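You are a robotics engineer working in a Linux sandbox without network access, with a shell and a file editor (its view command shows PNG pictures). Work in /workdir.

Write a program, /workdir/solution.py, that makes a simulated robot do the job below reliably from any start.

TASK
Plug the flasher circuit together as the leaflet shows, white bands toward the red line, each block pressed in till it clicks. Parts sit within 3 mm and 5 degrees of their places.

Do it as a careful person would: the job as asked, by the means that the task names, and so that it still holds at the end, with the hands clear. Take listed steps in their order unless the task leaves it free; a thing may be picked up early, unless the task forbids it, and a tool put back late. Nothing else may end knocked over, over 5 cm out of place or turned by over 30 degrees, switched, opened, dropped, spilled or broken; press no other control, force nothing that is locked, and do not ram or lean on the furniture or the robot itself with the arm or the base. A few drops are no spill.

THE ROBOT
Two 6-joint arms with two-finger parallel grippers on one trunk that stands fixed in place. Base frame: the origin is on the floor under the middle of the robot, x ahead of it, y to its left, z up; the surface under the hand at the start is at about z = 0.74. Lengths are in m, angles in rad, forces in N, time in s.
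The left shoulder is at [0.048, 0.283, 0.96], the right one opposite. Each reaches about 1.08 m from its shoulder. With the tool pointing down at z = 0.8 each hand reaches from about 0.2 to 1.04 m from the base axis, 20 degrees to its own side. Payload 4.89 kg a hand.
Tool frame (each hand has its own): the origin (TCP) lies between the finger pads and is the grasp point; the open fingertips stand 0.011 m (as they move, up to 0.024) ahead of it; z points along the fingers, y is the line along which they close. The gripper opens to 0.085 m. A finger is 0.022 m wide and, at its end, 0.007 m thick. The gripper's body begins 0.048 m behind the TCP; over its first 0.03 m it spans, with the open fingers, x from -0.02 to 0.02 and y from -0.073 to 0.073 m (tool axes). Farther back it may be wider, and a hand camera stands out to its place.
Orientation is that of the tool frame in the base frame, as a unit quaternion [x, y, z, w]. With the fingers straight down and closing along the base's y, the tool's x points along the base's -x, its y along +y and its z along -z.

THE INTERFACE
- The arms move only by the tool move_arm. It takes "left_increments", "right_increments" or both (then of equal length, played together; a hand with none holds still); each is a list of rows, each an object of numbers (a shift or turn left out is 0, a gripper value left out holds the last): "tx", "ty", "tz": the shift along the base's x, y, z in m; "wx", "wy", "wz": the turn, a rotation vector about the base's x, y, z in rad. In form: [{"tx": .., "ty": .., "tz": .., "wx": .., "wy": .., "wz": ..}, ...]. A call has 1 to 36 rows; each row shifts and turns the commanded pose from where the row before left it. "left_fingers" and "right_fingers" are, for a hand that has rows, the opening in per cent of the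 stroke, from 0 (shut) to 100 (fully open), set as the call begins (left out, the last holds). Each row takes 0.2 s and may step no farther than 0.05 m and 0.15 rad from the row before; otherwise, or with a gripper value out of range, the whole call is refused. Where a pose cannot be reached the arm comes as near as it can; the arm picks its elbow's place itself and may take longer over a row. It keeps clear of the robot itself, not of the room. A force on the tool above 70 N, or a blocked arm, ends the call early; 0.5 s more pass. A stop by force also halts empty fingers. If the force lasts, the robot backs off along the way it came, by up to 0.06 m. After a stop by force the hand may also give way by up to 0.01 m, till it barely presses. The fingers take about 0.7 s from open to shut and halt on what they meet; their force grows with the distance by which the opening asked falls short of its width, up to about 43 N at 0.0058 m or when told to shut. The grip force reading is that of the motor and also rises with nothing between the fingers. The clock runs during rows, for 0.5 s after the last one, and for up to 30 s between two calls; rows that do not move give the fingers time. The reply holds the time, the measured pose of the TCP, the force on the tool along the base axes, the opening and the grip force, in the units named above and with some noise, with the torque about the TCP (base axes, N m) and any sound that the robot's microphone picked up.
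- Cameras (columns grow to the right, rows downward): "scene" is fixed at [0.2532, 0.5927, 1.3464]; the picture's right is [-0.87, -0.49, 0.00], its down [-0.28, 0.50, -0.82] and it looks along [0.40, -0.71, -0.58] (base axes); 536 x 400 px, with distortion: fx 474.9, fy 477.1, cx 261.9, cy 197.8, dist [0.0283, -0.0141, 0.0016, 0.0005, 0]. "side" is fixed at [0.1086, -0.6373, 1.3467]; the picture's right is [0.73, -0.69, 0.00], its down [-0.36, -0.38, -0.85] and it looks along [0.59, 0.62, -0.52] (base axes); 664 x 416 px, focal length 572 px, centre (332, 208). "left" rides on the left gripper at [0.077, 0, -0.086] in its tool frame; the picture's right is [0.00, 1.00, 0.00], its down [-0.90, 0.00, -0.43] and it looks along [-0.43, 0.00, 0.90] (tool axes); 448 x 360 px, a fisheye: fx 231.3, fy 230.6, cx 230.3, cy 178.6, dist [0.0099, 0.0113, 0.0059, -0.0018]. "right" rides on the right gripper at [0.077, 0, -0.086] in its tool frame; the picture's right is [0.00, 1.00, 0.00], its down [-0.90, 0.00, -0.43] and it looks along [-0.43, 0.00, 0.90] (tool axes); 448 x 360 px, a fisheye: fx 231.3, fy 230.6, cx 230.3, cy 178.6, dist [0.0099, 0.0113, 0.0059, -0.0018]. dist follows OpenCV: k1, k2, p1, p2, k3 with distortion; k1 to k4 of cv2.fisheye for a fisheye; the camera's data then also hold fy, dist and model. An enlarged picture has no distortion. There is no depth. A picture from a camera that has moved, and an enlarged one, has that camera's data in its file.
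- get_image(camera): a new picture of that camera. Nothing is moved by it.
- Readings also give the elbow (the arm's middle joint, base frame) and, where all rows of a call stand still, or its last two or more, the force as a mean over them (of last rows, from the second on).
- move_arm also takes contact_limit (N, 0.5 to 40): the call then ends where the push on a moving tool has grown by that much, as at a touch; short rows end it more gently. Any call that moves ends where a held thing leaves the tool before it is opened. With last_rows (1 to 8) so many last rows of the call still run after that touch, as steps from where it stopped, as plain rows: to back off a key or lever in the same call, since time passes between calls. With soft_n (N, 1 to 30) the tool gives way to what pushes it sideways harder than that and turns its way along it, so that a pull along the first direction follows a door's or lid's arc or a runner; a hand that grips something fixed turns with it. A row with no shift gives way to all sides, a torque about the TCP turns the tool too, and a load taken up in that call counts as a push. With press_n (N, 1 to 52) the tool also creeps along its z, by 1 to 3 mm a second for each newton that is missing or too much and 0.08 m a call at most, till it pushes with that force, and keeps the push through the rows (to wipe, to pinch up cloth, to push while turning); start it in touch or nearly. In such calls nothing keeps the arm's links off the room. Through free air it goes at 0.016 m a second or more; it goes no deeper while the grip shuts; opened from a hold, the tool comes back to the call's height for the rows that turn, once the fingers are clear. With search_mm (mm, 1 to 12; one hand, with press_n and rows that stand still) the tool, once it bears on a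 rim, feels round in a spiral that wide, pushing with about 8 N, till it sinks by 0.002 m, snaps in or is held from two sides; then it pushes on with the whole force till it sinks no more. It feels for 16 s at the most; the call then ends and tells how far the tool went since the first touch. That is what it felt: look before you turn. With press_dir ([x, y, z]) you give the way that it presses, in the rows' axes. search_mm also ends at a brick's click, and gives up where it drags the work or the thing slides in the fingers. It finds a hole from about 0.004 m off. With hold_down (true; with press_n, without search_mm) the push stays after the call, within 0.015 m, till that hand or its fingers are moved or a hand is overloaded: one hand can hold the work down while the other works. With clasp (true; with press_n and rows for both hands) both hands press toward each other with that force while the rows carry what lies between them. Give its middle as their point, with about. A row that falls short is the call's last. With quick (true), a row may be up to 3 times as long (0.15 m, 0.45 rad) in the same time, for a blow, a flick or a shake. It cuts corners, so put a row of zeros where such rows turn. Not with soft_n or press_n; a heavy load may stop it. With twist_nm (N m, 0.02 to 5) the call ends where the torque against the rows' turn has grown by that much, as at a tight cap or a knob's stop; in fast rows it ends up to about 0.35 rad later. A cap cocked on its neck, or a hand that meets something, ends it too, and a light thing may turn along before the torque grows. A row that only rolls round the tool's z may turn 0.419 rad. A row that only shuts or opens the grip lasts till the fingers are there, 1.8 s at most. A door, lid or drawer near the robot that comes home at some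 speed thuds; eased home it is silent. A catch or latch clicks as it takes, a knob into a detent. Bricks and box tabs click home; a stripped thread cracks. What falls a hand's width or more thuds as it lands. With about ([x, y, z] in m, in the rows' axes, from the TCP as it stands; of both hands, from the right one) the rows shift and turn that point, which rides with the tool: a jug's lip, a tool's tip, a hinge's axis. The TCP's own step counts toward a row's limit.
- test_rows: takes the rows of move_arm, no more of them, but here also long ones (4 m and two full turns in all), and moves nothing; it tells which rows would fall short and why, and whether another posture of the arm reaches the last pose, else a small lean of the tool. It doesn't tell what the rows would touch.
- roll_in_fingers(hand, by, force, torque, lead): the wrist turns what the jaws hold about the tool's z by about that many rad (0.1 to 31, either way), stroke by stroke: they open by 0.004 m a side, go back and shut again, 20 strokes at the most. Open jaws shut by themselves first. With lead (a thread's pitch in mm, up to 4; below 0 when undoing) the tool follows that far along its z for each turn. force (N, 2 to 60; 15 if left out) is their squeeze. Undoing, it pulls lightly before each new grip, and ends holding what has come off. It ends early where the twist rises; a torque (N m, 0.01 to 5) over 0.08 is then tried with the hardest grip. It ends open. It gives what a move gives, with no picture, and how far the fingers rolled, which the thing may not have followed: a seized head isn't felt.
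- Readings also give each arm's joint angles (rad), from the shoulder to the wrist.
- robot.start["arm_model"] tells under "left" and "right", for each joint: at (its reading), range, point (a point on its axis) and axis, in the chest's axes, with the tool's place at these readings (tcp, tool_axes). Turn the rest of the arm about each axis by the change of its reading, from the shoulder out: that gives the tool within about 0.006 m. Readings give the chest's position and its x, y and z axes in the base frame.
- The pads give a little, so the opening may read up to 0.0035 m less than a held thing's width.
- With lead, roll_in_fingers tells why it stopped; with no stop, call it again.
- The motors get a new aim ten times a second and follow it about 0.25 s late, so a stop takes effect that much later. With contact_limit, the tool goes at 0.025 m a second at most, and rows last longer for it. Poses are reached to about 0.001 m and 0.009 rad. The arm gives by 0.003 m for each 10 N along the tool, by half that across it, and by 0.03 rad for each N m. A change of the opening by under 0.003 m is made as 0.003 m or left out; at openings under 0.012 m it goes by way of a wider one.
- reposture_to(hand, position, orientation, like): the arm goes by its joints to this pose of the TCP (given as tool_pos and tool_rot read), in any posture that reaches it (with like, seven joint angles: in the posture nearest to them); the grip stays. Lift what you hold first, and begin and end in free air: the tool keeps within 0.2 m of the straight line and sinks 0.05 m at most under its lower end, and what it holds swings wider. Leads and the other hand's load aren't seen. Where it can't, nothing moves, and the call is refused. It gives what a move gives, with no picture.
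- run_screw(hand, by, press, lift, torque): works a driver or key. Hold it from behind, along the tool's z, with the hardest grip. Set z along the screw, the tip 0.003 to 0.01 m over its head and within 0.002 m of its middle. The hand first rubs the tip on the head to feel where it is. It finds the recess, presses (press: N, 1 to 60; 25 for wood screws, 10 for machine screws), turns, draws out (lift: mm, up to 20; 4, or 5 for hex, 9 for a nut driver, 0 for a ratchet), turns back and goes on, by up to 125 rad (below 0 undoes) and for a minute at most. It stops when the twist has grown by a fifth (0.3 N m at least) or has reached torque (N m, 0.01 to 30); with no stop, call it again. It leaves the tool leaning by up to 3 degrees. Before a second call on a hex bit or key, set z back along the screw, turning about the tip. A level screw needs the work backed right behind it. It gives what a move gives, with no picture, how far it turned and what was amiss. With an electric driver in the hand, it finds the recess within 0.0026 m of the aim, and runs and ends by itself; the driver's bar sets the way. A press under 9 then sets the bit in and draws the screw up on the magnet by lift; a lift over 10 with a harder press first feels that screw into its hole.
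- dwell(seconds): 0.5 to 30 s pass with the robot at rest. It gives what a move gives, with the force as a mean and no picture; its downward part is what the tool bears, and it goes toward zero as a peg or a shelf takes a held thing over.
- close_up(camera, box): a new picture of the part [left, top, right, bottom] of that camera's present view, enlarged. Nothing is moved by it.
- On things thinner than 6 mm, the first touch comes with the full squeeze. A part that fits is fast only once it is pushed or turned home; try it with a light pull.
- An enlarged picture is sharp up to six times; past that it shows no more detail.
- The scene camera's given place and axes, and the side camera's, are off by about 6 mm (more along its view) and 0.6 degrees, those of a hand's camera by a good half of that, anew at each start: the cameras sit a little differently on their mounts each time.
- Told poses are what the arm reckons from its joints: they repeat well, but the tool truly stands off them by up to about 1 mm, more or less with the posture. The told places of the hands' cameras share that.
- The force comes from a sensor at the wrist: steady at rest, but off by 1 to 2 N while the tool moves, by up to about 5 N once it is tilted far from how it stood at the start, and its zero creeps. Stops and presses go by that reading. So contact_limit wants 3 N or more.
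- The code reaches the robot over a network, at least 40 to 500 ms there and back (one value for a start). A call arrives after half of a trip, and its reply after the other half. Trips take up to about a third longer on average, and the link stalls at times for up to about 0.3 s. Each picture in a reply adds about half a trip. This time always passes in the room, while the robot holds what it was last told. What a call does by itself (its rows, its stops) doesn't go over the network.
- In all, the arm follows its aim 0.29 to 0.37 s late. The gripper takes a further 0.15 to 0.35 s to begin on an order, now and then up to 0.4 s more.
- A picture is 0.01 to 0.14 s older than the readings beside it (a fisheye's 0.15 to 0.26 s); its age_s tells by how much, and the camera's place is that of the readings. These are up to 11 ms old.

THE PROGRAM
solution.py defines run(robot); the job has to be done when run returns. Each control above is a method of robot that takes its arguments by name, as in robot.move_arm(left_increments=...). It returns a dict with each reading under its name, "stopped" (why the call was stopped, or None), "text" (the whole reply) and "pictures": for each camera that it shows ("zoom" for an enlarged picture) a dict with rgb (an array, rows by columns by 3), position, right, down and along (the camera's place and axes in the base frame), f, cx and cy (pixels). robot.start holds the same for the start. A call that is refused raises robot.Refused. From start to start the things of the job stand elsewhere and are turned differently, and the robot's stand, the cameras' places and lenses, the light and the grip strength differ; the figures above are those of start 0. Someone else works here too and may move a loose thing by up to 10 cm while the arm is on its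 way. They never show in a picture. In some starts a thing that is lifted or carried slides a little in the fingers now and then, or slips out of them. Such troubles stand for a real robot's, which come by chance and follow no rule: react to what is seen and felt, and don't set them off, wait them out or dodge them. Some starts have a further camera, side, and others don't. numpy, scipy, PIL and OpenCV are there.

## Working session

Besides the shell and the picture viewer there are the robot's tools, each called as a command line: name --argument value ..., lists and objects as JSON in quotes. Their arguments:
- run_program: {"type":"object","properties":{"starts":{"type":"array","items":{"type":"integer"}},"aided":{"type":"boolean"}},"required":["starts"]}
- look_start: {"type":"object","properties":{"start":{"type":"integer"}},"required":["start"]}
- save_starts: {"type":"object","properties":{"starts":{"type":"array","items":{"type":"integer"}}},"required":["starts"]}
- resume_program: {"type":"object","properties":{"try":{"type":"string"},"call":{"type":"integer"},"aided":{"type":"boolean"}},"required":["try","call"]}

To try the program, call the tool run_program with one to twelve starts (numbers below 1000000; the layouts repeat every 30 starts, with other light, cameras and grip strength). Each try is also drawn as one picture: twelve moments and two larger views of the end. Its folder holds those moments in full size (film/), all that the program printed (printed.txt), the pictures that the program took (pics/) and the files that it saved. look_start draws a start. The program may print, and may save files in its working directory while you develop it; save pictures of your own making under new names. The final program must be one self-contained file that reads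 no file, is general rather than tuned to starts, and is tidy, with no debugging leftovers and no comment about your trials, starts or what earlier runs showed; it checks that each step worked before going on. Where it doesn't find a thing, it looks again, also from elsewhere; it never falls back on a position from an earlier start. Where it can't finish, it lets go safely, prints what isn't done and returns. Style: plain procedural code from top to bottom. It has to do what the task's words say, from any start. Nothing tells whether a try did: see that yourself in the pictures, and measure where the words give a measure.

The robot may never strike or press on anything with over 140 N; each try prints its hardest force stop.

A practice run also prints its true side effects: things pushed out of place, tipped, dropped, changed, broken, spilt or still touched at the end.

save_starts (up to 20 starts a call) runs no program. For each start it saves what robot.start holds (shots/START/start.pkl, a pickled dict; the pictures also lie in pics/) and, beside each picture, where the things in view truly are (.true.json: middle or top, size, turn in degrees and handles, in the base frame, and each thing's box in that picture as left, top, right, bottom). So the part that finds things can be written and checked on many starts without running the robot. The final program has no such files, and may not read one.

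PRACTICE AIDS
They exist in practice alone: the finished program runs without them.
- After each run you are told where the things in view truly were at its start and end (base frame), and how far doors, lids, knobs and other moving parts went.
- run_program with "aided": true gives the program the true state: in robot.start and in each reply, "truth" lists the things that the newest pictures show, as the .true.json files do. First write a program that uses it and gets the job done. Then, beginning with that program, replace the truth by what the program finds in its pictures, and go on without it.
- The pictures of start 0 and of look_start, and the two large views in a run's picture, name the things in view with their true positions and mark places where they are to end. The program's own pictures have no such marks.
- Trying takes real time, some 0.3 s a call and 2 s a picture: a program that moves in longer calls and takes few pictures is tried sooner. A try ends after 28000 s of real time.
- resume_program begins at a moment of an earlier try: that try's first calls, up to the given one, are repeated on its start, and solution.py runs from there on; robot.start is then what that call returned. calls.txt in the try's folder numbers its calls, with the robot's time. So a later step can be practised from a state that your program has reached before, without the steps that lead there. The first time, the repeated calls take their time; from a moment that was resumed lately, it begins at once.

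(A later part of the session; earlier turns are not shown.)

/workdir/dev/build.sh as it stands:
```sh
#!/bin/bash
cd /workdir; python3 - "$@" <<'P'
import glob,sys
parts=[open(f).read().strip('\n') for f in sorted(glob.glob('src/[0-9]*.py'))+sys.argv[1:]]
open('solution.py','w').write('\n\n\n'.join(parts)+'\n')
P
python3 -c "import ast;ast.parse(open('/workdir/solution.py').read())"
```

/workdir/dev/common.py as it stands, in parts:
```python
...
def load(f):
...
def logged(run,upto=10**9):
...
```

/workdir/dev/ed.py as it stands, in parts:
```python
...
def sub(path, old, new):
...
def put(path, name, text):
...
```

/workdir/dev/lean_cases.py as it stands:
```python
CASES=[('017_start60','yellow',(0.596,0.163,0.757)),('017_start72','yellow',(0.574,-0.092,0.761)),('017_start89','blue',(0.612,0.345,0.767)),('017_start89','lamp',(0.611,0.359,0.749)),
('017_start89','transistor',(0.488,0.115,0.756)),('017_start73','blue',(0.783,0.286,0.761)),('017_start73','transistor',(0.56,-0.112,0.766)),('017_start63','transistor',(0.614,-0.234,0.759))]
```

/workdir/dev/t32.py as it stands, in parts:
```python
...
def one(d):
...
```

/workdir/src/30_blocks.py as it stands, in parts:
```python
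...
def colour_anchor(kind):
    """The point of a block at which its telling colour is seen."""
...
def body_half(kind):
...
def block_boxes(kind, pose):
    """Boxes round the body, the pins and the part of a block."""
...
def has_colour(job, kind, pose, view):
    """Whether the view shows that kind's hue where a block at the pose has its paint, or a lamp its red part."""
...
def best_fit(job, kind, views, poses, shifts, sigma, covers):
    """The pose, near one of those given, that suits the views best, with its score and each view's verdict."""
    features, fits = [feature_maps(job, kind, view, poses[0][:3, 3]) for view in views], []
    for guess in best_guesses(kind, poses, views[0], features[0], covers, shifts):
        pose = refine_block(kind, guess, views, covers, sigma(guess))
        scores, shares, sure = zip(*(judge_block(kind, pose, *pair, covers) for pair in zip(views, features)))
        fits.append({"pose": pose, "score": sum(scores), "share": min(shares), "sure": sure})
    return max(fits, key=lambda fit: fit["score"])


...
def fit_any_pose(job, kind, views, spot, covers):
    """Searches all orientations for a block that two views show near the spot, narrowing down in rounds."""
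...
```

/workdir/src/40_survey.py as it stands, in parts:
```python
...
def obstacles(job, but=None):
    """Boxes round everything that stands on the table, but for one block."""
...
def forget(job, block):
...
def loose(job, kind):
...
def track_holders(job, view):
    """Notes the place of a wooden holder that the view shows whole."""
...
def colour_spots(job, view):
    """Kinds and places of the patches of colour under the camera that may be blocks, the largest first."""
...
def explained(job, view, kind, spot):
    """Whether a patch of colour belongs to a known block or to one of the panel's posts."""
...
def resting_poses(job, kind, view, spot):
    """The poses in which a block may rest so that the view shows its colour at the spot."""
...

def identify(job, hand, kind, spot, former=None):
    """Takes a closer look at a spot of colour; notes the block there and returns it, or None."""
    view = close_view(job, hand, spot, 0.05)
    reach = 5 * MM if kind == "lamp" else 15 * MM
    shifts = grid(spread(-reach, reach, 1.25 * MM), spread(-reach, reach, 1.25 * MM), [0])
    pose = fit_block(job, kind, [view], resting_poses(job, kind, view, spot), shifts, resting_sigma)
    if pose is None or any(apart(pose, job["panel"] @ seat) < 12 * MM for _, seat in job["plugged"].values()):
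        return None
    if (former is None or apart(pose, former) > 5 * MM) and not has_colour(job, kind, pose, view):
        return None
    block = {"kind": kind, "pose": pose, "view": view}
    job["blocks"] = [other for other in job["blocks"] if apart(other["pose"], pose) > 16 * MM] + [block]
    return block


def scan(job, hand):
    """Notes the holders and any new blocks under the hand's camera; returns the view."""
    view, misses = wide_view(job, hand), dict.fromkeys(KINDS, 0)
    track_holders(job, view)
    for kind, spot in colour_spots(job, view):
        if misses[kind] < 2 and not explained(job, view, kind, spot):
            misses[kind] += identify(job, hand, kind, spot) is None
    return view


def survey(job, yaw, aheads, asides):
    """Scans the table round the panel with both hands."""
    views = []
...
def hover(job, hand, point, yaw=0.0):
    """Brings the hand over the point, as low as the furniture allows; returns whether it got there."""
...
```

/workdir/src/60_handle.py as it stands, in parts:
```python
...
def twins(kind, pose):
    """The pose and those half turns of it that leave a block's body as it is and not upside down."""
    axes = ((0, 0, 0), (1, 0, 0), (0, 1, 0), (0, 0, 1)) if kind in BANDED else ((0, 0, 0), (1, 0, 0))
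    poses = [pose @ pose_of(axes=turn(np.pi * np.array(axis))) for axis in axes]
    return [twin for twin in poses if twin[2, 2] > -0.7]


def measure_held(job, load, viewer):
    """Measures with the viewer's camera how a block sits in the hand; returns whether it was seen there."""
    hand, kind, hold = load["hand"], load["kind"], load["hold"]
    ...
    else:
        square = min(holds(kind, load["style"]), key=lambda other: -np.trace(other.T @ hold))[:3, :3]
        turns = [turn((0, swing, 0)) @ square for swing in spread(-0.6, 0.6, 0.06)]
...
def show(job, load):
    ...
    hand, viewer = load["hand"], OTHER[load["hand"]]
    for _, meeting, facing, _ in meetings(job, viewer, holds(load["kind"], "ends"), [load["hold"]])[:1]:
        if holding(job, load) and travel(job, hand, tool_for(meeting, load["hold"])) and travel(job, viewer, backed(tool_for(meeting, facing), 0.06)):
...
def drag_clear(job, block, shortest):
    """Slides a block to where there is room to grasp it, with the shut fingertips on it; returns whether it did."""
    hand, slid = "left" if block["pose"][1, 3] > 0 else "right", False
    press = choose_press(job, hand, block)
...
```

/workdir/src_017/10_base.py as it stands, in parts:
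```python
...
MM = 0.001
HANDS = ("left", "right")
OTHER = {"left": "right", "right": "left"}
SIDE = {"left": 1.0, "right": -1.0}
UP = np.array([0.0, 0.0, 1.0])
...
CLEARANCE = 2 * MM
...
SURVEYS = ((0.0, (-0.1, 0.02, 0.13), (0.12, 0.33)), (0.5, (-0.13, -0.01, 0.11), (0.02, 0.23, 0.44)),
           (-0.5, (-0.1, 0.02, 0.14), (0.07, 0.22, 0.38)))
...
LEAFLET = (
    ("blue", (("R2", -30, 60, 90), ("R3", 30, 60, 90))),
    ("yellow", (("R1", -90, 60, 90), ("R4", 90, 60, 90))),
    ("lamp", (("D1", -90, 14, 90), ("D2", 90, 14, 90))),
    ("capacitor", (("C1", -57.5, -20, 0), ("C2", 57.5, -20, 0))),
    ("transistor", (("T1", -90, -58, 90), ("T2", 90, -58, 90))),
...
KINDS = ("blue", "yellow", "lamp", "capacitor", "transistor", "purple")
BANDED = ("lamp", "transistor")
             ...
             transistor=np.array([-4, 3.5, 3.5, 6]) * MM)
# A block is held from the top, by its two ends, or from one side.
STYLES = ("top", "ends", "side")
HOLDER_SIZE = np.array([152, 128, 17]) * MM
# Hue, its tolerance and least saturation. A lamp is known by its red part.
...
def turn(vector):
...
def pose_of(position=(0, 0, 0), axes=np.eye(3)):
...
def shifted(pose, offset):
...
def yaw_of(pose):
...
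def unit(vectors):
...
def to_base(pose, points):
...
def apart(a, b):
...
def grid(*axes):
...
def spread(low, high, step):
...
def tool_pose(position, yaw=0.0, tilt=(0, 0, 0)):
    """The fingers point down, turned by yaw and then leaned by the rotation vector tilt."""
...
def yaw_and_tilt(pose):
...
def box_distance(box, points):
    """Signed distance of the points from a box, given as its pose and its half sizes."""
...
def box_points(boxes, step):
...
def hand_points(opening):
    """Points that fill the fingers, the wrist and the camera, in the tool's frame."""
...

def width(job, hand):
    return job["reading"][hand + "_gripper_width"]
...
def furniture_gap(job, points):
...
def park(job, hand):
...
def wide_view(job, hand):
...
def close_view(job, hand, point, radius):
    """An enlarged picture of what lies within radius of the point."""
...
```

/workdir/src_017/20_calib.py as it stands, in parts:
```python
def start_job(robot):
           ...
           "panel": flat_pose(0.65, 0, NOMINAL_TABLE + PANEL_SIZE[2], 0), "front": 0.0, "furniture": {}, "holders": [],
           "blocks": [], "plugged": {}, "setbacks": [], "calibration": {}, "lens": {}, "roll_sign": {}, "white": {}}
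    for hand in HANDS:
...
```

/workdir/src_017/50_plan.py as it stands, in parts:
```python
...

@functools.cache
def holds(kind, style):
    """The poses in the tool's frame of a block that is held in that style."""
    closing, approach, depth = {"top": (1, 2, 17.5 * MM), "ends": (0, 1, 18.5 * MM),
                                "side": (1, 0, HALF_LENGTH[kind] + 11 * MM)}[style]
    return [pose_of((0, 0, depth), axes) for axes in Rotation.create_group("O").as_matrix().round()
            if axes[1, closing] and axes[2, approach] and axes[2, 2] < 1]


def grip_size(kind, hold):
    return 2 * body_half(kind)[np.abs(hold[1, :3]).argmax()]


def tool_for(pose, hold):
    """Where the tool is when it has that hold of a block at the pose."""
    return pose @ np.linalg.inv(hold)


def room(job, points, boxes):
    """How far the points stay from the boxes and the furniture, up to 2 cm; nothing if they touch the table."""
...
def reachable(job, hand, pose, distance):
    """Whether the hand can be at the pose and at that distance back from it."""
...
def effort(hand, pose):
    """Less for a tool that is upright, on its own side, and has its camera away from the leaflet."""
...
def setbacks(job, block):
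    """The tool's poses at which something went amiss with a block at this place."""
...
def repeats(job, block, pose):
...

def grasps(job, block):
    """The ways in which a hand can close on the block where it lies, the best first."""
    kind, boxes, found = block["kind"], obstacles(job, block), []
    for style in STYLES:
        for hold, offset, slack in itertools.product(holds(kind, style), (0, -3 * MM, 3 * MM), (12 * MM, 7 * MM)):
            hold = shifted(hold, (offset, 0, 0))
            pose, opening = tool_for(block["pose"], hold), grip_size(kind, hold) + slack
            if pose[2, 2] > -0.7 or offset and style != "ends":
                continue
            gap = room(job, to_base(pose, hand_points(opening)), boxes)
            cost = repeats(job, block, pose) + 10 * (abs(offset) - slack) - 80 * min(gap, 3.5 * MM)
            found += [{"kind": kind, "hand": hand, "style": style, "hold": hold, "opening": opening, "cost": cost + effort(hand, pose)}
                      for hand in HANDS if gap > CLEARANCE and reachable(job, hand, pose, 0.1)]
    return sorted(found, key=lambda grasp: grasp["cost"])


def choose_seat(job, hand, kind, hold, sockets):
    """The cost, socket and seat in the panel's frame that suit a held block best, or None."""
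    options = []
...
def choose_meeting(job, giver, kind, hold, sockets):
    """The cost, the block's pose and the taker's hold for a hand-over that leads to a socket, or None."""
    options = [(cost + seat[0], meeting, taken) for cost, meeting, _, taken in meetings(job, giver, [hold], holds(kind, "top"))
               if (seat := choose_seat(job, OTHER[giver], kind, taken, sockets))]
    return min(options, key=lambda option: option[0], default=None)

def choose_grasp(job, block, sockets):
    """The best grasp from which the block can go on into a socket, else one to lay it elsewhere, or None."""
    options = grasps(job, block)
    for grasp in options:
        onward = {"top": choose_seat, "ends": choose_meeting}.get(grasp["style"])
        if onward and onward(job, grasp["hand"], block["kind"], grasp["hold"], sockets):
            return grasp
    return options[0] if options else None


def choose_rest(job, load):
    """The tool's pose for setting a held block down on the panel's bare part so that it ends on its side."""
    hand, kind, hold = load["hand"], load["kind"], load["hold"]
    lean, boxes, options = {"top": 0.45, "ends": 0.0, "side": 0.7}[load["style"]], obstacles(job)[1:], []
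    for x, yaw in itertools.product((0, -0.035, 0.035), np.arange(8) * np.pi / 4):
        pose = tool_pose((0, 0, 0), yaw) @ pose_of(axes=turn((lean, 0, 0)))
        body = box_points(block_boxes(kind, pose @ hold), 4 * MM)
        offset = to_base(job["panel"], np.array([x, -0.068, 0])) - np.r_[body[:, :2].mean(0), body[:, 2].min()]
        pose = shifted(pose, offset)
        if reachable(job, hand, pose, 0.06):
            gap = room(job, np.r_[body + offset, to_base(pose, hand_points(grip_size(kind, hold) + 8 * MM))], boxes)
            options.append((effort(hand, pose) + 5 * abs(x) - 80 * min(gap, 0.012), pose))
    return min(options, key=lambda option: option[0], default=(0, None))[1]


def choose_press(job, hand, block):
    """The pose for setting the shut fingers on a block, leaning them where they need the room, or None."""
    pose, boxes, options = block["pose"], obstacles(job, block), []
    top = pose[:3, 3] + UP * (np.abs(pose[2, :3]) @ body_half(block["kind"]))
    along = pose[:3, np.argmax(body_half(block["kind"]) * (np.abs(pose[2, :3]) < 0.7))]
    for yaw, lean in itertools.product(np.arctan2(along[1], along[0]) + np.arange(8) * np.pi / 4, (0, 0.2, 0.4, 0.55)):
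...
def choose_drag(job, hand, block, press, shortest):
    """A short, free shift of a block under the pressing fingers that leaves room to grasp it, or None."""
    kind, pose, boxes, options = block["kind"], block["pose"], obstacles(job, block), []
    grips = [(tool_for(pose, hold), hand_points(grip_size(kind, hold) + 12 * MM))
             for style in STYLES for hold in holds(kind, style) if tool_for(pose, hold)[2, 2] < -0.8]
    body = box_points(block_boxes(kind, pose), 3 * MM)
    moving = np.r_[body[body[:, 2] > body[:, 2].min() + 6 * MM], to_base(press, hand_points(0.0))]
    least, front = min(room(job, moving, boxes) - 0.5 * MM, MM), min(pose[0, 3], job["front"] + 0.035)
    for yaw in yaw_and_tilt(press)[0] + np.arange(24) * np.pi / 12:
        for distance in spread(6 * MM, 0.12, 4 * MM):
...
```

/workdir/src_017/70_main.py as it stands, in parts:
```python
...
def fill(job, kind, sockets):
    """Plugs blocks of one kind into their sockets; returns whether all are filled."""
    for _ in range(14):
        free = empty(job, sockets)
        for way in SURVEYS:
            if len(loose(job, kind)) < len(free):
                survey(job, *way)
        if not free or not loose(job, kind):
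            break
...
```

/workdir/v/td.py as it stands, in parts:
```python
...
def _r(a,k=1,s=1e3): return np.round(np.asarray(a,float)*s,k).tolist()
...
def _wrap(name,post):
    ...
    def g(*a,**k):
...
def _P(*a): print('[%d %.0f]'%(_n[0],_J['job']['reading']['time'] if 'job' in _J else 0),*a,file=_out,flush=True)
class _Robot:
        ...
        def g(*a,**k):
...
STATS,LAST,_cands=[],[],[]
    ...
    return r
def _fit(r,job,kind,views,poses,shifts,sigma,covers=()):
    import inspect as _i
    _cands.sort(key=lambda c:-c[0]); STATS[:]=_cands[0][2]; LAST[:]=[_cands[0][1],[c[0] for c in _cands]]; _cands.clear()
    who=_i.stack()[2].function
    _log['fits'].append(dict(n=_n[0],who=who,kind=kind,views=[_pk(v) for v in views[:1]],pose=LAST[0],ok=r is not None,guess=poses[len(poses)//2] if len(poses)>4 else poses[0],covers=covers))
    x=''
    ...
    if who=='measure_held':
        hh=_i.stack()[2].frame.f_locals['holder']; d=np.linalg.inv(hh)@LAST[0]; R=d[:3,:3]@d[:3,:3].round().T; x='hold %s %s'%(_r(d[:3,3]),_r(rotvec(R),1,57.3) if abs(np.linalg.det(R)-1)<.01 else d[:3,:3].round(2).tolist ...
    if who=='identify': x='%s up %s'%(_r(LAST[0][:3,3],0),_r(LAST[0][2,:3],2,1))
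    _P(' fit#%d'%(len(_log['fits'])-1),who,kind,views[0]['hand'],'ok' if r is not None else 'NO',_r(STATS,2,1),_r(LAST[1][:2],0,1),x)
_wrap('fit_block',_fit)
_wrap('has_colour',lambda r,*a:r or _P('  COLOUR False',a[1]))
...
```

```bash
cd /workdir && rm -rf src_wip && cp -r src src_wip && cat > v/e1.py <<'E'
exec(open('dev/ed.py').read())
put(S,'identify','''
def fit_resting(job, kind, views, spot, covers=()):
    """The best fit of a block that rests flat and shows its colour at the spot."""
    reach = 5 * MM if kind == "lamp" else 15 * MM
    shifts = grid(spread(-reach, reach, 1.25 * MM), spread(-reach, reach, 1.25 * MM), [0])
    return best_fit(job, kind, views, resting_poses(job, kind, views[0], spot), shifts, resting_sigma, covers)


def note_block(job, kind, fit, former=None):
    """Notes a fitted block and returns it; None if it is unsure, of another colour or one that is plugged in."""
    pose, view = fit["pose"], next(itertools.compress(fit["views"], fit["sure"]), None)
    if view is None or any(apart(pose, job["panel"] @ seat) < 12 * MM for _, seat in job["plugged"].values()):
        return None
    if (former is None or apart(pose, former) > 5 * MM) and not has_colour(job, kind, pose, view):
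        return None
    block = {"kind": kind, "pose": pose, "view": view}
    job["blocks"] = [other for other in job["blocks"] if apart(other["pose"], pose) > 16 * MM] + [block]
    return block
''')
put(S,'scan','''
def scan(job, hand):
    """Notes the holders, any new blocks and any doubtful spots under the hand's camera; returns the view."""
    view, misses = wide_view(job, hand), dict.fromkeys(KINDS, 0)
    track_holders(job, view)
    for kind, spot in colour_spots(job, view):
        if misses[kind] < 2 and not explained(job, view, kind, spot):
            if note_block(job, kind, fit_resting(job, kind, [close_view(job, hand, spot, 0.05)], spot)) is None:
                misses[kind] += 1
                job["doubts"][kind] = [spot] + [other for other in job["doubts"][kind] if np.linalg.norm(other - spot) > 0.025]
    return view
''')
put(S,'inspect','''
def two_views(job, hand, spot):
    """Close views of the spot from two sides, the one from where the hand ends first."""
    park(job, OTHER[hand])
    return [close_view(job, hand, spot, 0.05) for yaw in (1.2 * SIDE[hand], 0) if hover(job, hand, spot, yaw)][::-1]


def examine(job, kind, views, spot):
    """The best fit of a block at the spot: one that rests flat, unless one that leans is clearly better."""
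    covers = obstacles(job)
    flat = fit_resting(job, kind, views, spot, covers)
    if flat["share"] > 0.55 or len(views) < 2:
        return flat
    flat = max(flat, fit_resting(job, kind, views[::-1], spot, covers), key=lambda fit: fit["score"])
    free = fit_any_pose(job, kind, views, spot, covers)
    better = free["score"] > flat["score"] + 10 and all(free["sure"]) and has_colour(job, kind, free["pose"], views[0])
    return free if better else flat


def inspect(job, block):
    """Looks afresh at a block and round it; returns the block as it now lies, or None if it is not there."""
    forget(job, block)
    kind, spot = block["kind"], to_base(block["pose"], colour_anchor(block["kind"]))
    hand = nearer_hand(spot)
    views = two_views(job, hand, spot)
    if not views:
        return None
    found = note_block(job, kind, examine(job, kind, views, spot), block["pose"])
    scan(job, hand)
    return found


def settle_doubt(job, kind, spot):
    """Examines a spot of colour at which no flat block was made out, and notes the block if there is one."""
    hand = nearer_hand(spot)
    views = two_views(job, hand, spot)
    view = wide_view(job, hand)
    spots = [other for name, other in colour_spots(job, view)
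             if name == kind and np.linalg.norm(other - spot) < 0.03 and not explained(job, view, kind, other)]
    if views and spots:
        note_block(job, kind, examine(job, kind, views, spots[0]))


def find_blocks(job, kind, count):
    """Looks at doubtful spots and over the table, from ever new places, till so many loose blocks are known."""
    for way in (None, *SURVEYS):
        if way and len(loose(job, kind)) < count:
            survey(job, *way)
        while job["doubts"][kind] and len(loose(job, kind)) < count:
            spot = job["doubts"][kind].pop(0)
            if furniture_gap(job, spot[None]) > 0:
                settle_doubt(job, kind, spot)
''')
sub(K,'''"share": min(shares), "sure": sure})''','''"share": min(shares), "views": views, "sure": sure})''')
sub(C,'''"setbacks": [], "calibration"''','''"setbacks": [], "doubts": {kind: [] for kind in KINDS},
           "calibration"''')
sub(B,'''def width(job, hand):''','''def nearer_hand(point):
    return "left" if point[1] > 0 else "right"


def width(job, hand):''')
sub(B,'''# A block is held from the top, by its two ends, or from one side.
STYLES = ("top", "ends", "side")
''','''# Styles of hold: the block's axes along which the fingers close and point, and its depth ahead of the TCP.
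STYLES = {"top": (1, 2, 17.5 * MM), "ends": (0, 1, 18.5 * MM)}
''')
put(P,'holds','''
@functools.cache
def holds(style):
    """The poses in the tool's frame of a block that is held in that style."""
    closing, approach, depth = STYLES[style]
    return [pose_of((0, 0, depth), axes) for axes in Rotation.create_group("O").as_matrix().round()
            if axes[1, closing] and axes[2, approach] and axes[2, 2] < 1]


def odd_holds(pose, swings=(0,), depths=(18.5 * MM,)):
    """Holds from above across the length or width of a block, however it lies."""
    found = []
    for y, swing, depth in itertools.product((*pose[:3, :2].T, *-pose[:3, :2].T), swings, depths):
        if abs(y[2]) < 0.7:
            x = unit(np.cross(UP, y))
            axes = np.c_[x, y, np.cross(x, y)] @ turn((0, swing, 0))
            found.append(pose_of((0, 0, depth), axes.T @ pose[:3, :3]))
    return found
''')
put(P,'grasps','''
def grasps(job, block):
    """The ways in which a hand can close on the block where it lies, the best first."""
    kind, boxes, found = block["kind"], obstacles(job, block), []
    choices = [("top", hold, 0) for hold in holds("top")] + [("ends", hold, 0) for hold in holds("ends")]
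    if abs(block["pose"][2, 1]) < 0.98 or setbacks(job, block):
        choices += [("odd", hold, 1 + 50 * hold[2, 3]) for hold in odd_holds(block["pose"], (0, -0.4, 0.4), (18.5 * MM, 23 * MM, 27 * MM))]
    for (style, hold, extra), offset, slack in itertools.product(choices, (0, -3 * MM, 3 * MM), (12 * MM, 7 * MM)):
        hold = shifted(hold, (offset, 0, 0))
        pose, opening = tool_for(block["pose"], hold), grip_size(kind, hold) + slack
        if pose[2, 2] > -0.7 or offset and style == "top":
            continue
        gap = room(job, to_base(pose, hand_points(opening)), boxes)
        cost = extra + repeats(job, block, pose) + 10 * (abs(offset) - slack) - 80 * min(gap, 3.5 * MM)
        found += [{"kind": kind, "hand": hand, "style": style, "hold": hold, "opening": opening, "cost": cost + effort(hand, pose)}
                  for hand in HANDS if gap > CLEARANCE and reachable(job, hand, pose, 0.1)]
    return sorted(found, key=lambda grasp: grasp["cost"])
''')
put(P,'choose_grasp','''
def choose_grasp(job, block, sockets):
    """The best grasp from which the block can go on into a socket, else one to lay it elsewhere, or None."""
    options = grasps(job, block)
    for grasp in options:
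        onward = {"top": choose_seat, "ends": choose_meeting}.get(grasp["style"])
        if onward is None or onward(job, grasp["hand"], block["kind"], grasp["hold"], sockets):
            return grasp
    return options[0] if options else None
''')
put(P,'choose_rest','''
def choose_rest(job, load):
    """The tool's pose for setting a held block down on the panel's bare part so that it ends on its side."""
    hand, kind, hold = load["hand"], load["kind"], load["hold"]
    boxes, options = obstacles(job)[1:], []
    for x, yaw, side in itertools.product((0, -0.035, 0.035), np.arange(8) * np.pi / 4, (hold[:3, 1], -hold[:3, 1])):
        needed = np.arccos(np.clip(side[2], -1, 1))
        pose = tool_pose((0, 0, 0), yaw) @ pose_of(axes=turn(unit(np.cross(side, UP)) * min(needed, 0.8)))
        body = box_points(block_boxes(kind, pose @ hold), 4 * MM)
        points = np.r_[body, to_base(pose, hand_points(grip_size(kind, hold) + 10 * MM))]
        offset = to_base(job["panel"], np.array([x, -0.068, 0])) - np.r_[body[:, :2].mean(0), points[:, 2].min()]
        pose, fall = shifted(pose, offset), body[:, 2].min() - points[:, 2].min()
        if reachable(job, hand, pose, 0.06):
            cost = effort(hand, pose) + 5 * abs(x) + needed + 50 * fall
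            options.append((cost - 80 * min(room(job, points + offset, boxes), 0.012), pose))
    return min(options, key=lambda option: option[0], default=(0, None))[1]
''')
sub(P,'''    top = pose[:3, 3] + UP * (np.abs(pose[2, :3]) @ body_half(block["kind"]))
''','''    points = box_points(block_boxes(block["kind"], pose), 2 * MM)
    top = np.r_[points[points[:, 2] > points[:, 2].max() - 2 * MM, :2].mean(0), points[:, 2].max()]
''')
sub(P,'''    grips = [(tool_for(pose, hold), hand_points(grip_size(kind, hold) + 12 * MM))
             for style in STYLES for hold in holds(kind, style) if tool_for(pose, hold)[2, 2] < -0.8]
''','''    grips = [(tool_for(pose, hold), hand_points(grip_size(kind, hold) + 12 * MM)) for hold in odd_holds(pose)]
''')
sub(P,'''    for yaw in yaw_and_tilt(press)[0] + np.arange(24) * np.pi / 12:''','''    for yaw in np.r_[yaw_and_tilt(press)[0] + np.arange(24) * np.pi / 12, yaw_of(job["panel"]) + np.arange(4) * np.pi / 2]:''')
sub(P,'holds(kind, "top"))\n','holds("top"))\n')
sub(H,'holds(kind, load["style"])','holds(load["style"])')
sub(H,'holds(load["kind"], "ends")','holds("ends")')
sub(H,'''    return [twin for twin in poses if twin[2, 2] > -0.7]''','''    return [pose] + [twin for twin in poses if twin[2, 2] > -0.7]''')
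sub(H,'''((0, 0, 0), (1, 0, 0), (0, 1, 0), (0, 0, 1)) if kind in BANDED else ((0, 0, 0), (1, 0, 0))
    poses = [pose @ pose_of(axes=turn(np.pi * np.array(axis))) for axis in axes]''','''np.eye(3)[:3 if kind in BANDED else 1]
    poses = [pose @ pose_of(axes=turn(np.pi * axis)) for axis in axes]''')
sub(H,'''"left" if block["pose"][1, 3] > 0 else "right", False''','''nearer_hand(block["pose"][:3, 3]), False''')
sub(M,'''        for way in SURVEYS:
            if len(loose(job, kind)) < len(free):
                survey(job, *way)
''','''        find_blocks(job, kind, len(free))
''')
sub(M,'range(14)','range(24)')
# trace
sub(T,"def _fit(r,job,kind,views,poses,shifts,sigma,covers=()):","def _fit(r,job,kind,views,poses,shifts,sigma,covers=()):\n    r0=r; r=r0['pose'] if r0['sure'][0] else None")
sub(T,"    who=_i.stack()[2].function\n","    st=_i.stack(); who=st[3].function if st[2].function!='fit_any_pose' else 'free'\n    who='identify' if who=='scan' else who\n")
sub(T,"for v in views[:1]]","for v in views[:2 if who in('examine','free') else 1]]")
sub(T,"_i.stack()[2].frame.f_locals","st[3].frame.f_locals")
sub(T,"if who=='identify': x='%s up %s'%(_r(LAST[0][:3,3],0),_r(LAST[0][2,:3],2,1))","if who in('identify','examine','free'): x='%s up %s'%(_r(LAST[0][:3,3],0),_r(LAST[0][2,:3],2,1))\n    if who in('examine','free'): x+=' sh %.2f %s'%(r0['share'],[int(s) for s in r0['sure']])")
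sub(T,"_wrap('fit_block',_fit)","_wrap('best_fit',_fit)\n_wrap('settle_doubt',lambda r,job,k,s:_P('DOUBT',k,_r(s,0),len(loose(job,k))))")
E
python3 v/e1.py && grep -n "holds(\|identify" src/*.py && dev/build.sh && python3 dev/lint.py; sed -n '/^def odd_holds/,/^def grip_size/p' src/50_plan.py
```

```text
src/50_plan.py:4:def holds(style):
src/50_plan.py:11:def odd_holds(pose, swings=(0,), depths=(18.5 * MM,)):
src/50_plan.py:63:    choices = [("top", hold, 0) for hold in holds("top")] + [("ends", hold, 0) for hold in holds("ends")]
src/50_plan.py:65:        choices += [("odd", hold, 1 + 50 * hold[2, 3]) for hold in odd_holds(block["pose"], (0, -0.4, 0.4), (18.5 * MM, 23 * MM, 27 * MM))]
src/50_plan.py:109:    options = [(cost + seat[0], meeting, taken) for cost, meeting, _, taken in meetings(job, giver, [hold], holds("top"))
src/50_plan.py:159:    grips = [(tool_for(pose, hold), hand_points(grip_size(kind, hold) + 12 * MM)) for hold in odd_holds(pose)]
src/60_handle.py:33:        square = min(holds(load["style"]), key=lambda other: -np.trace(other.T @ hold))[:3, :3]
src/60_handle.py:117:    for _, meeting, facing, _ in meetings(job, viewer, holds("ends"), [load["hold"]])[:1]:
undefined {'refusal'}
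unused ['run'] []
def odd_holds(pose, swings=(0,), depths=(18.5 * MM,)):
    """Holds from above across the length or width of a block, however it lies."""
    found = []
    for y, swing, depth in itertools.product((*pose[:3, :2].T, *-pose[:3, :2].T), swings, depths):
        if abs(y[2]) < 0.7:
            x = unit(np.cross(UP, y))
            axes = np.c_[x, y, np.cross(x, y)] @ turn((0, swing, 0))
            found.append(pose_of((0, 0, depth), axes.T @ pose[:3, :3]))
    return found


def grip_size(kind, hold):
```

```bash
cd /workdir && cat > dev/t35.py <<'E'
exec(open('dev/common.py').read()); exec(open('dev/lean_cases.py').read())
from multiprocessing import Pool
cv2.setNumThreads(1)
def one(c):
    run,kind,p=c; p=np.array(p); job,L=logged(run)
    ids=[i for i,f in enumerate(L['fits']) if f['kind']==kind and f['who']=='identify' and np.linalg.norm(f['pose'][:2,3]-p[:2])<0.02][-4:]
    V={i:dict(L['fits'][i]['views'][0],rgb=L['fits'][i]['views'][0]['rgb'].astype('f4')) for i in ids}
    s=lambda i:unit(p-V[i]['pose'][:3,3])
    a,b=min(itertools.permutations(ids,2),key=lambda ab:abs(np.arccos(np.clip(s(ab[0])@s(ab[1]),-1,1))-0.36)+0.01*(ab[0]>ab[1]))
    views=[V[a],V[b]]; spot=np.r_[p[:2]+0.004,job['table']+0.015]
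    job['blocks']=[b for b in job['blocks'] if b['kind']=='purple']; job['setbacks']=[]
    t=time.time(); fit=examine(job,kind,views,spot); blk=note_block(job,kind,fit); o=f"{run} {kind} {fit['score']:.0f} {fit['share']:.2f} {np.round((fit['pose'][:3,3]-p)*1e3,1)} {fit['pose'][2,:3].round(2)} {time.time()-t:.0f}s"
    if blk:
        t=time.time(); g=choose_grasp(job,blk,dict(LEAFLET)[kind])
        if g:
            o+=f"\n  grasp {g['style']} {g['hand']} {g['hold'][:3,3]*1e3} {g['opening']*1e3} z {tool_for(blk['pose'],g['hold'])[2,2]:.2f} cost {g['cost']:.2f} {time.time()-t:.1f}s"
            t=time.time(); r=choose_rest(job,g); o+=f"\n  rest {None if r is None else (r[2,2].round(2),(r@g['hold'])[2,:4].round(3))} {time.time()-t:.1f}s"
        t=time.time(); h=nearer_hand(p); pr=choose_press(job,h,blk); o+=f"\n  press {None if pr is None else pr[2,2].round(2)}"
        if pr is not None: o+=f" drag {choose_drag(job,h,blk,pr,0)} {time.time()-t:.1f}s"
    print(o,flush=True)
with Pool(2) as P: P.map(one,CASES[:3]+CASES[4:7],1)
job,L=logged('016_start60'); job['blocks']=[]
for st in STYLES:
  for h in holds(st)[:2]:
    r=choose_rest(job,{'hand':'left','kind':'lamp','hold':h}); print(st,r[2,2].round(2),(r@h)[2].round(3),job['panel'][2,3])
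E
python3 dev/t35.py
```

```text
017_start72 yellow 97 0.64 [ 1.4 -0.2 -3. ] [ 0.42  0.03 -0.91] 132s
  grasp odd right [-3.   0.  18.5] 39.0 z -0.91 cost 1.59 2.4s
  rest (np.float64(-0.7), array([ 0.   ,  0.742, -0.67 ,  0.779])) 1.1s
  press -1.0 drag [-0.0453  0.      0.    ] 3.7s
017_start60 yellow 158 0.82 [1.8 2.  3.3] [ 0.01 -0.7  -0.72] 134s
  grasp odd left [ 0.   0.  18.5] 44.0 z -1.00 cost 1.45 2.0s
  rest (np.float64(-0.7), array([ 0.  , -1.  , -0.  ,  0.79])) 1.2s
  press -0.98 drag [-0.0728  0.0008  0.    ] 6.1s
017_start89 blue 143 0.89 [ 1.7  3.  -1.5] [-0.01  1.    0.01] 112s
  grasp ends left [ 0.   0.  18.5] 44.0 z -1.00 cost -0.77 0.6s
  rest (np.float64(-1.0), array([0.   , 1.   , 0.   , 0.773])) 0.6s
  press -1.0 drag [-0.006  -0.0001  0.    ] 0.9s
017_start89 transistor 227 0.78 [ 1.4  1.3 -3. ] [ 0.02 -0.81 -0.58] 131s
  grasp odd left [ 3.  0. 27.] 45.0 z -0.92 cost 2.03 0.8s
  rest (np.float64(-0.98), array([-0.   , -1.   ,  0.   ,  0.773])) 0.7s
  press -1.0 drag [-0.0058  0.0126  0.    ] 3.2s
017_start73 blue 162 0.75 [-1.  -1.7 -5.4] [-0.4   0.02 -0.92] 93s
  grasp odd left [-3.  0. 27.] 44.0 z -0.84 cost 1.80 0.7s
  rest (np.float64(-0.7), array([ 0.   , -0.925, -0.38 ,  0.777])) 0.7s
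  press -0.92 drag [-0.0506  0.0265  0.    ] 3.0s
017_start73 transistor 148 0.43 [ 1.3  2.3 -0.1] [-0.04 -1.    0.01] 107s
  grasp ends right [ 0.   0.  18.5] 50.0 z -1.00 cost -0.42 0.2s
  rest (np.float64(-1.0), array([ 0.   , -1.   ,  0.   ,  0.773])) 0.4s
  press -1.0 drag [-0.0728  0.0002  0.    ] 5.5s
top -0.7 [0.    0.717 0.697 0.784] 0.7639970622017744
top -0.7 [ 0.    -0.717  0.697  0.784] 0.7639970622017744
ends -1.0 [ 0.    -1.     0.     0.773] 0.7639970622017744
ends -1.0 [ 0.    -1.     0.     0.773] 0.7639970622017744
```

```bash
cd /workdir && cat > v/e2.py <<'E'
exec(open('dev/ed.py').read())
sub(S,"    covers = obstacles(job)\n","    covers = [box for box in obstacles(job) if box_distance(box, spot) < 0.045]\n")
E
python3 v/e2.py && python3 dev/t35.py 2>&1 | grep "^017"; cat dev/trace.py dev/drop.py > v/td.py; dev/build.sh v/td.py
```

```text
017_start60 yellow 158 0.82 [1.8 2.  3.3] [ 0.01 -0.7  -0.72] 54s
017_start72 yellow 97 0.64 [ 1.4 -0.2 -3. ] [ 0.42  0.03 -0.91] 60s
017_start89 blue 143 0.89 [ 1.7  3.  -1.5] [-0.01  1.    0.01] 44s
017_start89 transistor 227 0.78 [ 1.4  1.3 -3. ] [ 0.02 -0.81 -0.58] 58s
017_start73 blue 162 0.75 [-1.  -1.7 -5.4] [-0.4   0.02 -0.92] 39s
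017_start73 transistor 148 0.43 [ 1.3  2.3 -0.1] [-0.04 -1.    0.01] 65s
```

run_program --starts '[60,72,89,73]'

```text
start 60: the program ran to its end; ended at 1845 s after 970 calls; force stops 0; side effects: none; picture: runs/018_start60/film.png
truly, at the start (base frame, m): plug-in panel middle [0.674, 0.02, 0.759], turned -90.0 degrees; blue resistor block middle [0.523, 0.074, 0.749], turned 178.0 degrees; capacitor block middle [0.75, 0.201, 0.749], turned -102.0 degrees; lamp block middle [0.504, -0.04, 0.749], turned 4.0 degrees; transistor block middle [0.509, 0.193, 0.749], turned -139.0 degrees; yellow resistor block middle [0.816, 0.221, 0.749], turned -53.0 degrees; yellow resistor block middle [0.592, -0.148, 0.765], turned -73.0 degrees; transistor block middle [0.656, -0.362, 0.749], turned 108.0 degrees; lamp block middle [0.763, -0.158, 0.749], turned 16.0 degrees; capacitor block middle [0.763, -0.248, 0.749], turned 113.0 degrees; blue resistor block middle [0.536, -0.22, 0.749], turned -23.0 degrees; purple resistor block middle [0.612, -0.282, 0.765], turned -90.0 degrees; block holder middle [0.647, -0.23, 0.748], turned -90.0 degrees; purple resistor block middle [0.682, 0.25, 0.765], turned -90.0 degrees; block holder middle [0.647, 0.25, 0.748], turned -90.0 degrees; leaflet middle [0.916, -0.09, 0.873], turned -88.0 degrees
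truly, at the end (base frame, m): plug-in panel middle [0.673, 0.021, 0.759], turned -90.0 degrees; blue resistor block middle [0.733, -0.009, 0.773], turned 90.0 degrees; capacitor block middle [0.653, -0.038, 0.774], turned -90.0 degrees; lamp block middle [0.687, -0.069, 0.775], turned -90.0 degrees; transistor block middle [0.615, -0.07, 0.773], turned -90.0 degrees; yellow resistor block middle [0.733, -0.069, 0.773], turned -90.0 degrees; yellow resistor block middle [0.733, 0.111, 0.773], turned 90.0 degrees; transistor block middle [0.615, 0.11, 0.773], turned -90.0 degrees; lamp block middle [0.687, 0.111, 0.775], turned -90.0 degrees; capacitor block middle [0.653, 0.078, 0.774], turned 90.0 degrees; blue resistor block middle [0.733, 0.051, 0.773], turned 90.0 degrees; solder spool middle [0.657, -0.615, 0.755], turned -90.0 degrees; purple resistor block middle [0.612, -0.282, 0.765], turned -90.0 degrees; stepper motor box middle [0.577, -0.705, 0.764], turned -86.0 degrees; block holder middle [0.647, 0.25, 0.748], turned -90.0 degrees; purple resistor block middle [0.682, 0.25, 0.765], turned -90.0 degrees
All blocks are plugged in.
real 2496 cpu 383 calls 970 {'get_image': 173, 'move_arm': 1669, 'close_up': 175}

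start 72: the program ran to its end; ended at 2198 s after 1090 calls; force stops 0; side effects: none; picture: runs/018_start72/film.png
truly, at the start (base frame, m): plug-in panel middle [0.667, 0.06, 0.759], turned -90.0 degrees; blue resistor block middle [0.621, 0.48, 0.749], turned -37.0 degrees; capacitor block middle [0.536, 0.253, 0.749], turned 80.0 degrees; lamp block middle [0.566, 0.355, 0.749], turned 79.0 degrees; transistor block middle [0.8, 0.395, 0.749], turned -82.0 degrees; yellow resistor block middle [0.826, 0.331, 0.749], turned 76.0 degrees; yellow resistor block middle [0.756, -0.202, 0.749], turned -47.0 degrees; transistor block middle [0.514, -0.052, 0.749], turned -13.0 degrees; lamp block middle [0.503, -0.239, 0.749], turned -57.0 degrees; capacitor block middle [0.507, 0.021, 0.749], turned 89.0 degrees; blue resistor block middle [0.752, -0.131, 0.749], turned 98.0 degrees; purple resistor block middle [0.682, 0.3, 0.765], turned -90.0 degrees; purple resistor block middle [0.612, -0.232, 0.765], turned -90.0 degrees; block holder middle [0.647, 0.3, 0.748], turned -90.0 degrees; block holder middle [0.647, -0.18, 0.748], turned -90.0 degrees; leaflet middle [0.914, -0.01, 0.873], turned -93.0 degrees
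truly, at the end (base frame, m): plug-in panel middle [0.666, 0.059, 0.759], turned -90.0 degrees; blue resistor block middle [0.726, 0.029, 0.773], turned 90.0 degrees; capacitor block middle [0.646, 0.001, 0.774], turned 89.0 degrees; lamp block middle [0.68, -0.031, 0.775], turned -91.0 degrees; transistor block middle [0.608, -0.031, 0.773], turned -90.0 degrees; yellow resistor block middle [0.595, 0.478, 0.749], turned 45.0 degrees; yellow resistor block middle [0.726, 0.149, 0.773], turned -90.0 degrees; transistor block middle [0.608, 0.149, 0.773], turned -90.0 degrees; lamp block middle [0.68, 0.149, 0.775], turned -90.0 degrees; capacitor block middle [0.646, 0.117, 0.774], turned -90.0 degrees; blue resistor block middle [0.726, 0.089, 0.773], turned 90.0 degrees; solder spool middle [0.657, -0.565, 0.755], turned -90.0 degrees; stepper motor box middle [0.577, -0.655, 0.764], turned -86.0 degrees; yellow test lead middle [0.555, 0.635, 0.743]; block holder middle [0.647, 0.3, 0.748], turned -90.0 degrees; purple resistor block middle [0.682, 0.3, 0.765], turned -90.0 degrees
Not plugged in: R4
real 3211 cpu 783 calls 1090 {'get_image': 311, 'move_arm': 1777, 'close_up': 189}

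start 89: the program ran to its end; ended at 3221 s after 1266 calls; force stops 0; side effects: flash switch b on the floor; picture: runs/018_start89/film.png
truly, at the start (base frame, m): plug-in panel middle [0.546, -0.009, 0.759], turned -179.0 degrees; blue resistor block middle [0.715, 0.186, 0.749], turned -128.0 degrees; capacitor block middle [0.738, 0.342, 0.749], turned 160.0 degrees; lamp block middle [0.611, 0.357, 0.749], turned 179.0 degrees; transistor block middle [0.489, 0.227, 0.749], turned -121.0 degrees; yellow resistor block middle [0.46, 0.15, 0.749], turned 69.0 degrees; yellow resistor block middle [0.48, -0.189, 0.749], turned 97.0 degrees; transistor block middle [0.72, -0.183, 0.749], turned -52.0 degrees; lamp block middle [0.487, -0.29, 0.749], turned -148.0 degrees; capacitor block middle [0.454, -0.311, 0.749], turned -30.0 degrees; blue resistor block middle [0.736, -0.334, 0.749], turned 18.0 degrees; purple resistor block middle [0.562, -0.332, 0.765], turned -90.0 degrees; block holder middle [0.597, -0.28, 0.748], turned -90.0 degrees; purple resistor block middle [0.632, 0.2, 0.765], turned -90.0 degrees; block holder middle [0.597, 0.2, 0.748], turned -90.0 degrees; leaflet middle [0.871, -0.028, 0.873], turned -90.0 degrees
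truly, at the end (base frame, m): plug-in panel middle [0.546, -0.014, 0.759], turned 180.0 degrees; blue resistor block middle [0.515, -0.074, 0.773], turned 0.0 degrees; capacitor block middle [0.488, 0.006, 0.774], turned 0.0 degrees; lamp block middle [0.456, -0.028, 0.775], turned -180.0 degrees; transistor block middle [0.456, 0.044, 0.773], turned -180.0 degrees; yellow resistor block middle [0.455, -0.074, 0.773], turned 0.0 degrees; yellow resistor block middle [0.635, -0.075, 0.773], turned -179.0 degrees; transistor block middle [0.179, -0.217, 0.009], turned -27.0 degrees; lamp block middle [0.636, -0.029, 0.775], turned 179.0 degrees; capacitor block middle [0.604, 0.005, 0.774], turned -180.0 degrees; blue resistor block middle [0.575, -0.075, 0.773], turned 0.0 degrees; yellow test lead middle [0.505, 0.535, 0.743]; yellow banana plug middle [0.6, 0.509, 0.746], turned -90.0 degrees; purple resistor block middle [0.562, -0.333, 0.765], turned -90.0 degrees; yellow banana plug middle [0.6, 0.561, 0.746], turned -90.0 degrees; solder spool middle [0.607, -0.665, 0.755], turned -90.0 degrees
Not plugged in: T1
real 4663 cpu 1361 calls 1266 {'get_image': 462, 'move_arm': 2432, 'close_up': 254}

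start 73: the program ran to its end; ended at 5278 s after 2027 calls; force stops 0; side effects: flash lamp b on the floor; picture: runs/018_start73/film.png
truly, at the start (base frame, m): plug-in panel middle [0.617, 0.06, 0.759], turned -90.0 degrees; blue resistor block middle [0.689, 0.246, 0.749], turned -115.0 degrees; capacitor block middle [0.823, 0.309, 0.749], turned 84.0 degrees; lamp block middle [0.578, 0.399, 0.749], turned -5.0 degrees; transistor block middle [0.681, 0.34, 0.749], turned -87.0 degrees; yellow resistor block middle [0.728, 0.31, 0.749], turned 177.0 degrees; yellow resistor block middle [0.443, -0.085, 0.749], turned -139.0 degrees; transistor block middle [0.52, -0.278, 0.749], turned -98.0 degrees; lamp block middle [0.474, -0.2, 0.749], turned 12.0 degrees; capacitor block middle [0.741, -0.223, 0.749], turned 121.0 degrees; blue resistor block middle [0.692, -0.125, 0.749], turned 112.0 degrees; purple resistor block middle [0.562, -0.232, 0.765], turned -90.0 degrees; block holder middle [0.597, -0.18, 0.748], turned -90.0 degrees; purple resistor block middle [0.632, 0.3, 0.765], turned -90.0 degrees; block holder middle [0.597, 0.3, 0.748], turned -90.0 degrees; yellow banana plug middle [0.6, 0.609, 0.746], turned -90.0 degrees
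truly, at the end (base frame, m): plug-in panel middle [0.615, 0.06, 0.759], turned -90.0 degrees; blue resistor block middle [0.452, 0.334, 0.749], turned 84.0 degrees; capacitor block middle [0.595, 0.118, 0.774], turned 90.0 degrees; lamp block middle [0.63, -0.03, 0.775], turned -90.0 degrees; transistor block middle [0.558, -0.031, 0.773], turned -90.0 degrees; yellow resistor block middle [0.676, -0.03, 0.773], turned -89.0 degrees; yellow resistor block middle [0.674, 0.15, 0.773], turned -89.0 degrees; transistor block middle [0.556, 0.149, 0.773], turned -89.0 degrees; lamp block middle [0.346, 0.259, 0.009], turned -151.0 degrees; capacitor block middle [0.595, 0.002, 0.774], turned -90.0 degrees; blue resistor block middle [0.675, 0.09, 0.773], turned -90.0 degrees; solder spool middle [0.607, -0.565, 0.755], turned -90.0 degrees; stepper motor box middle [0.527, -0.655, 0.764], turned -86.0 degrees; yellow test lead middle [0.505, 0.635, 0.743]; yellow banana plug middle [0.6, 0.609, 0.746], turned -90.0 degrees; purple resistor block middle [0.632, 0.3, 0.765], turned -92.0 degrees
Not plugged in: R3, D1
real 7812 cpu 2454 calls 2027 {'get_image': 1159, 'move_arm': 3659, 'close_up': 386}
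```

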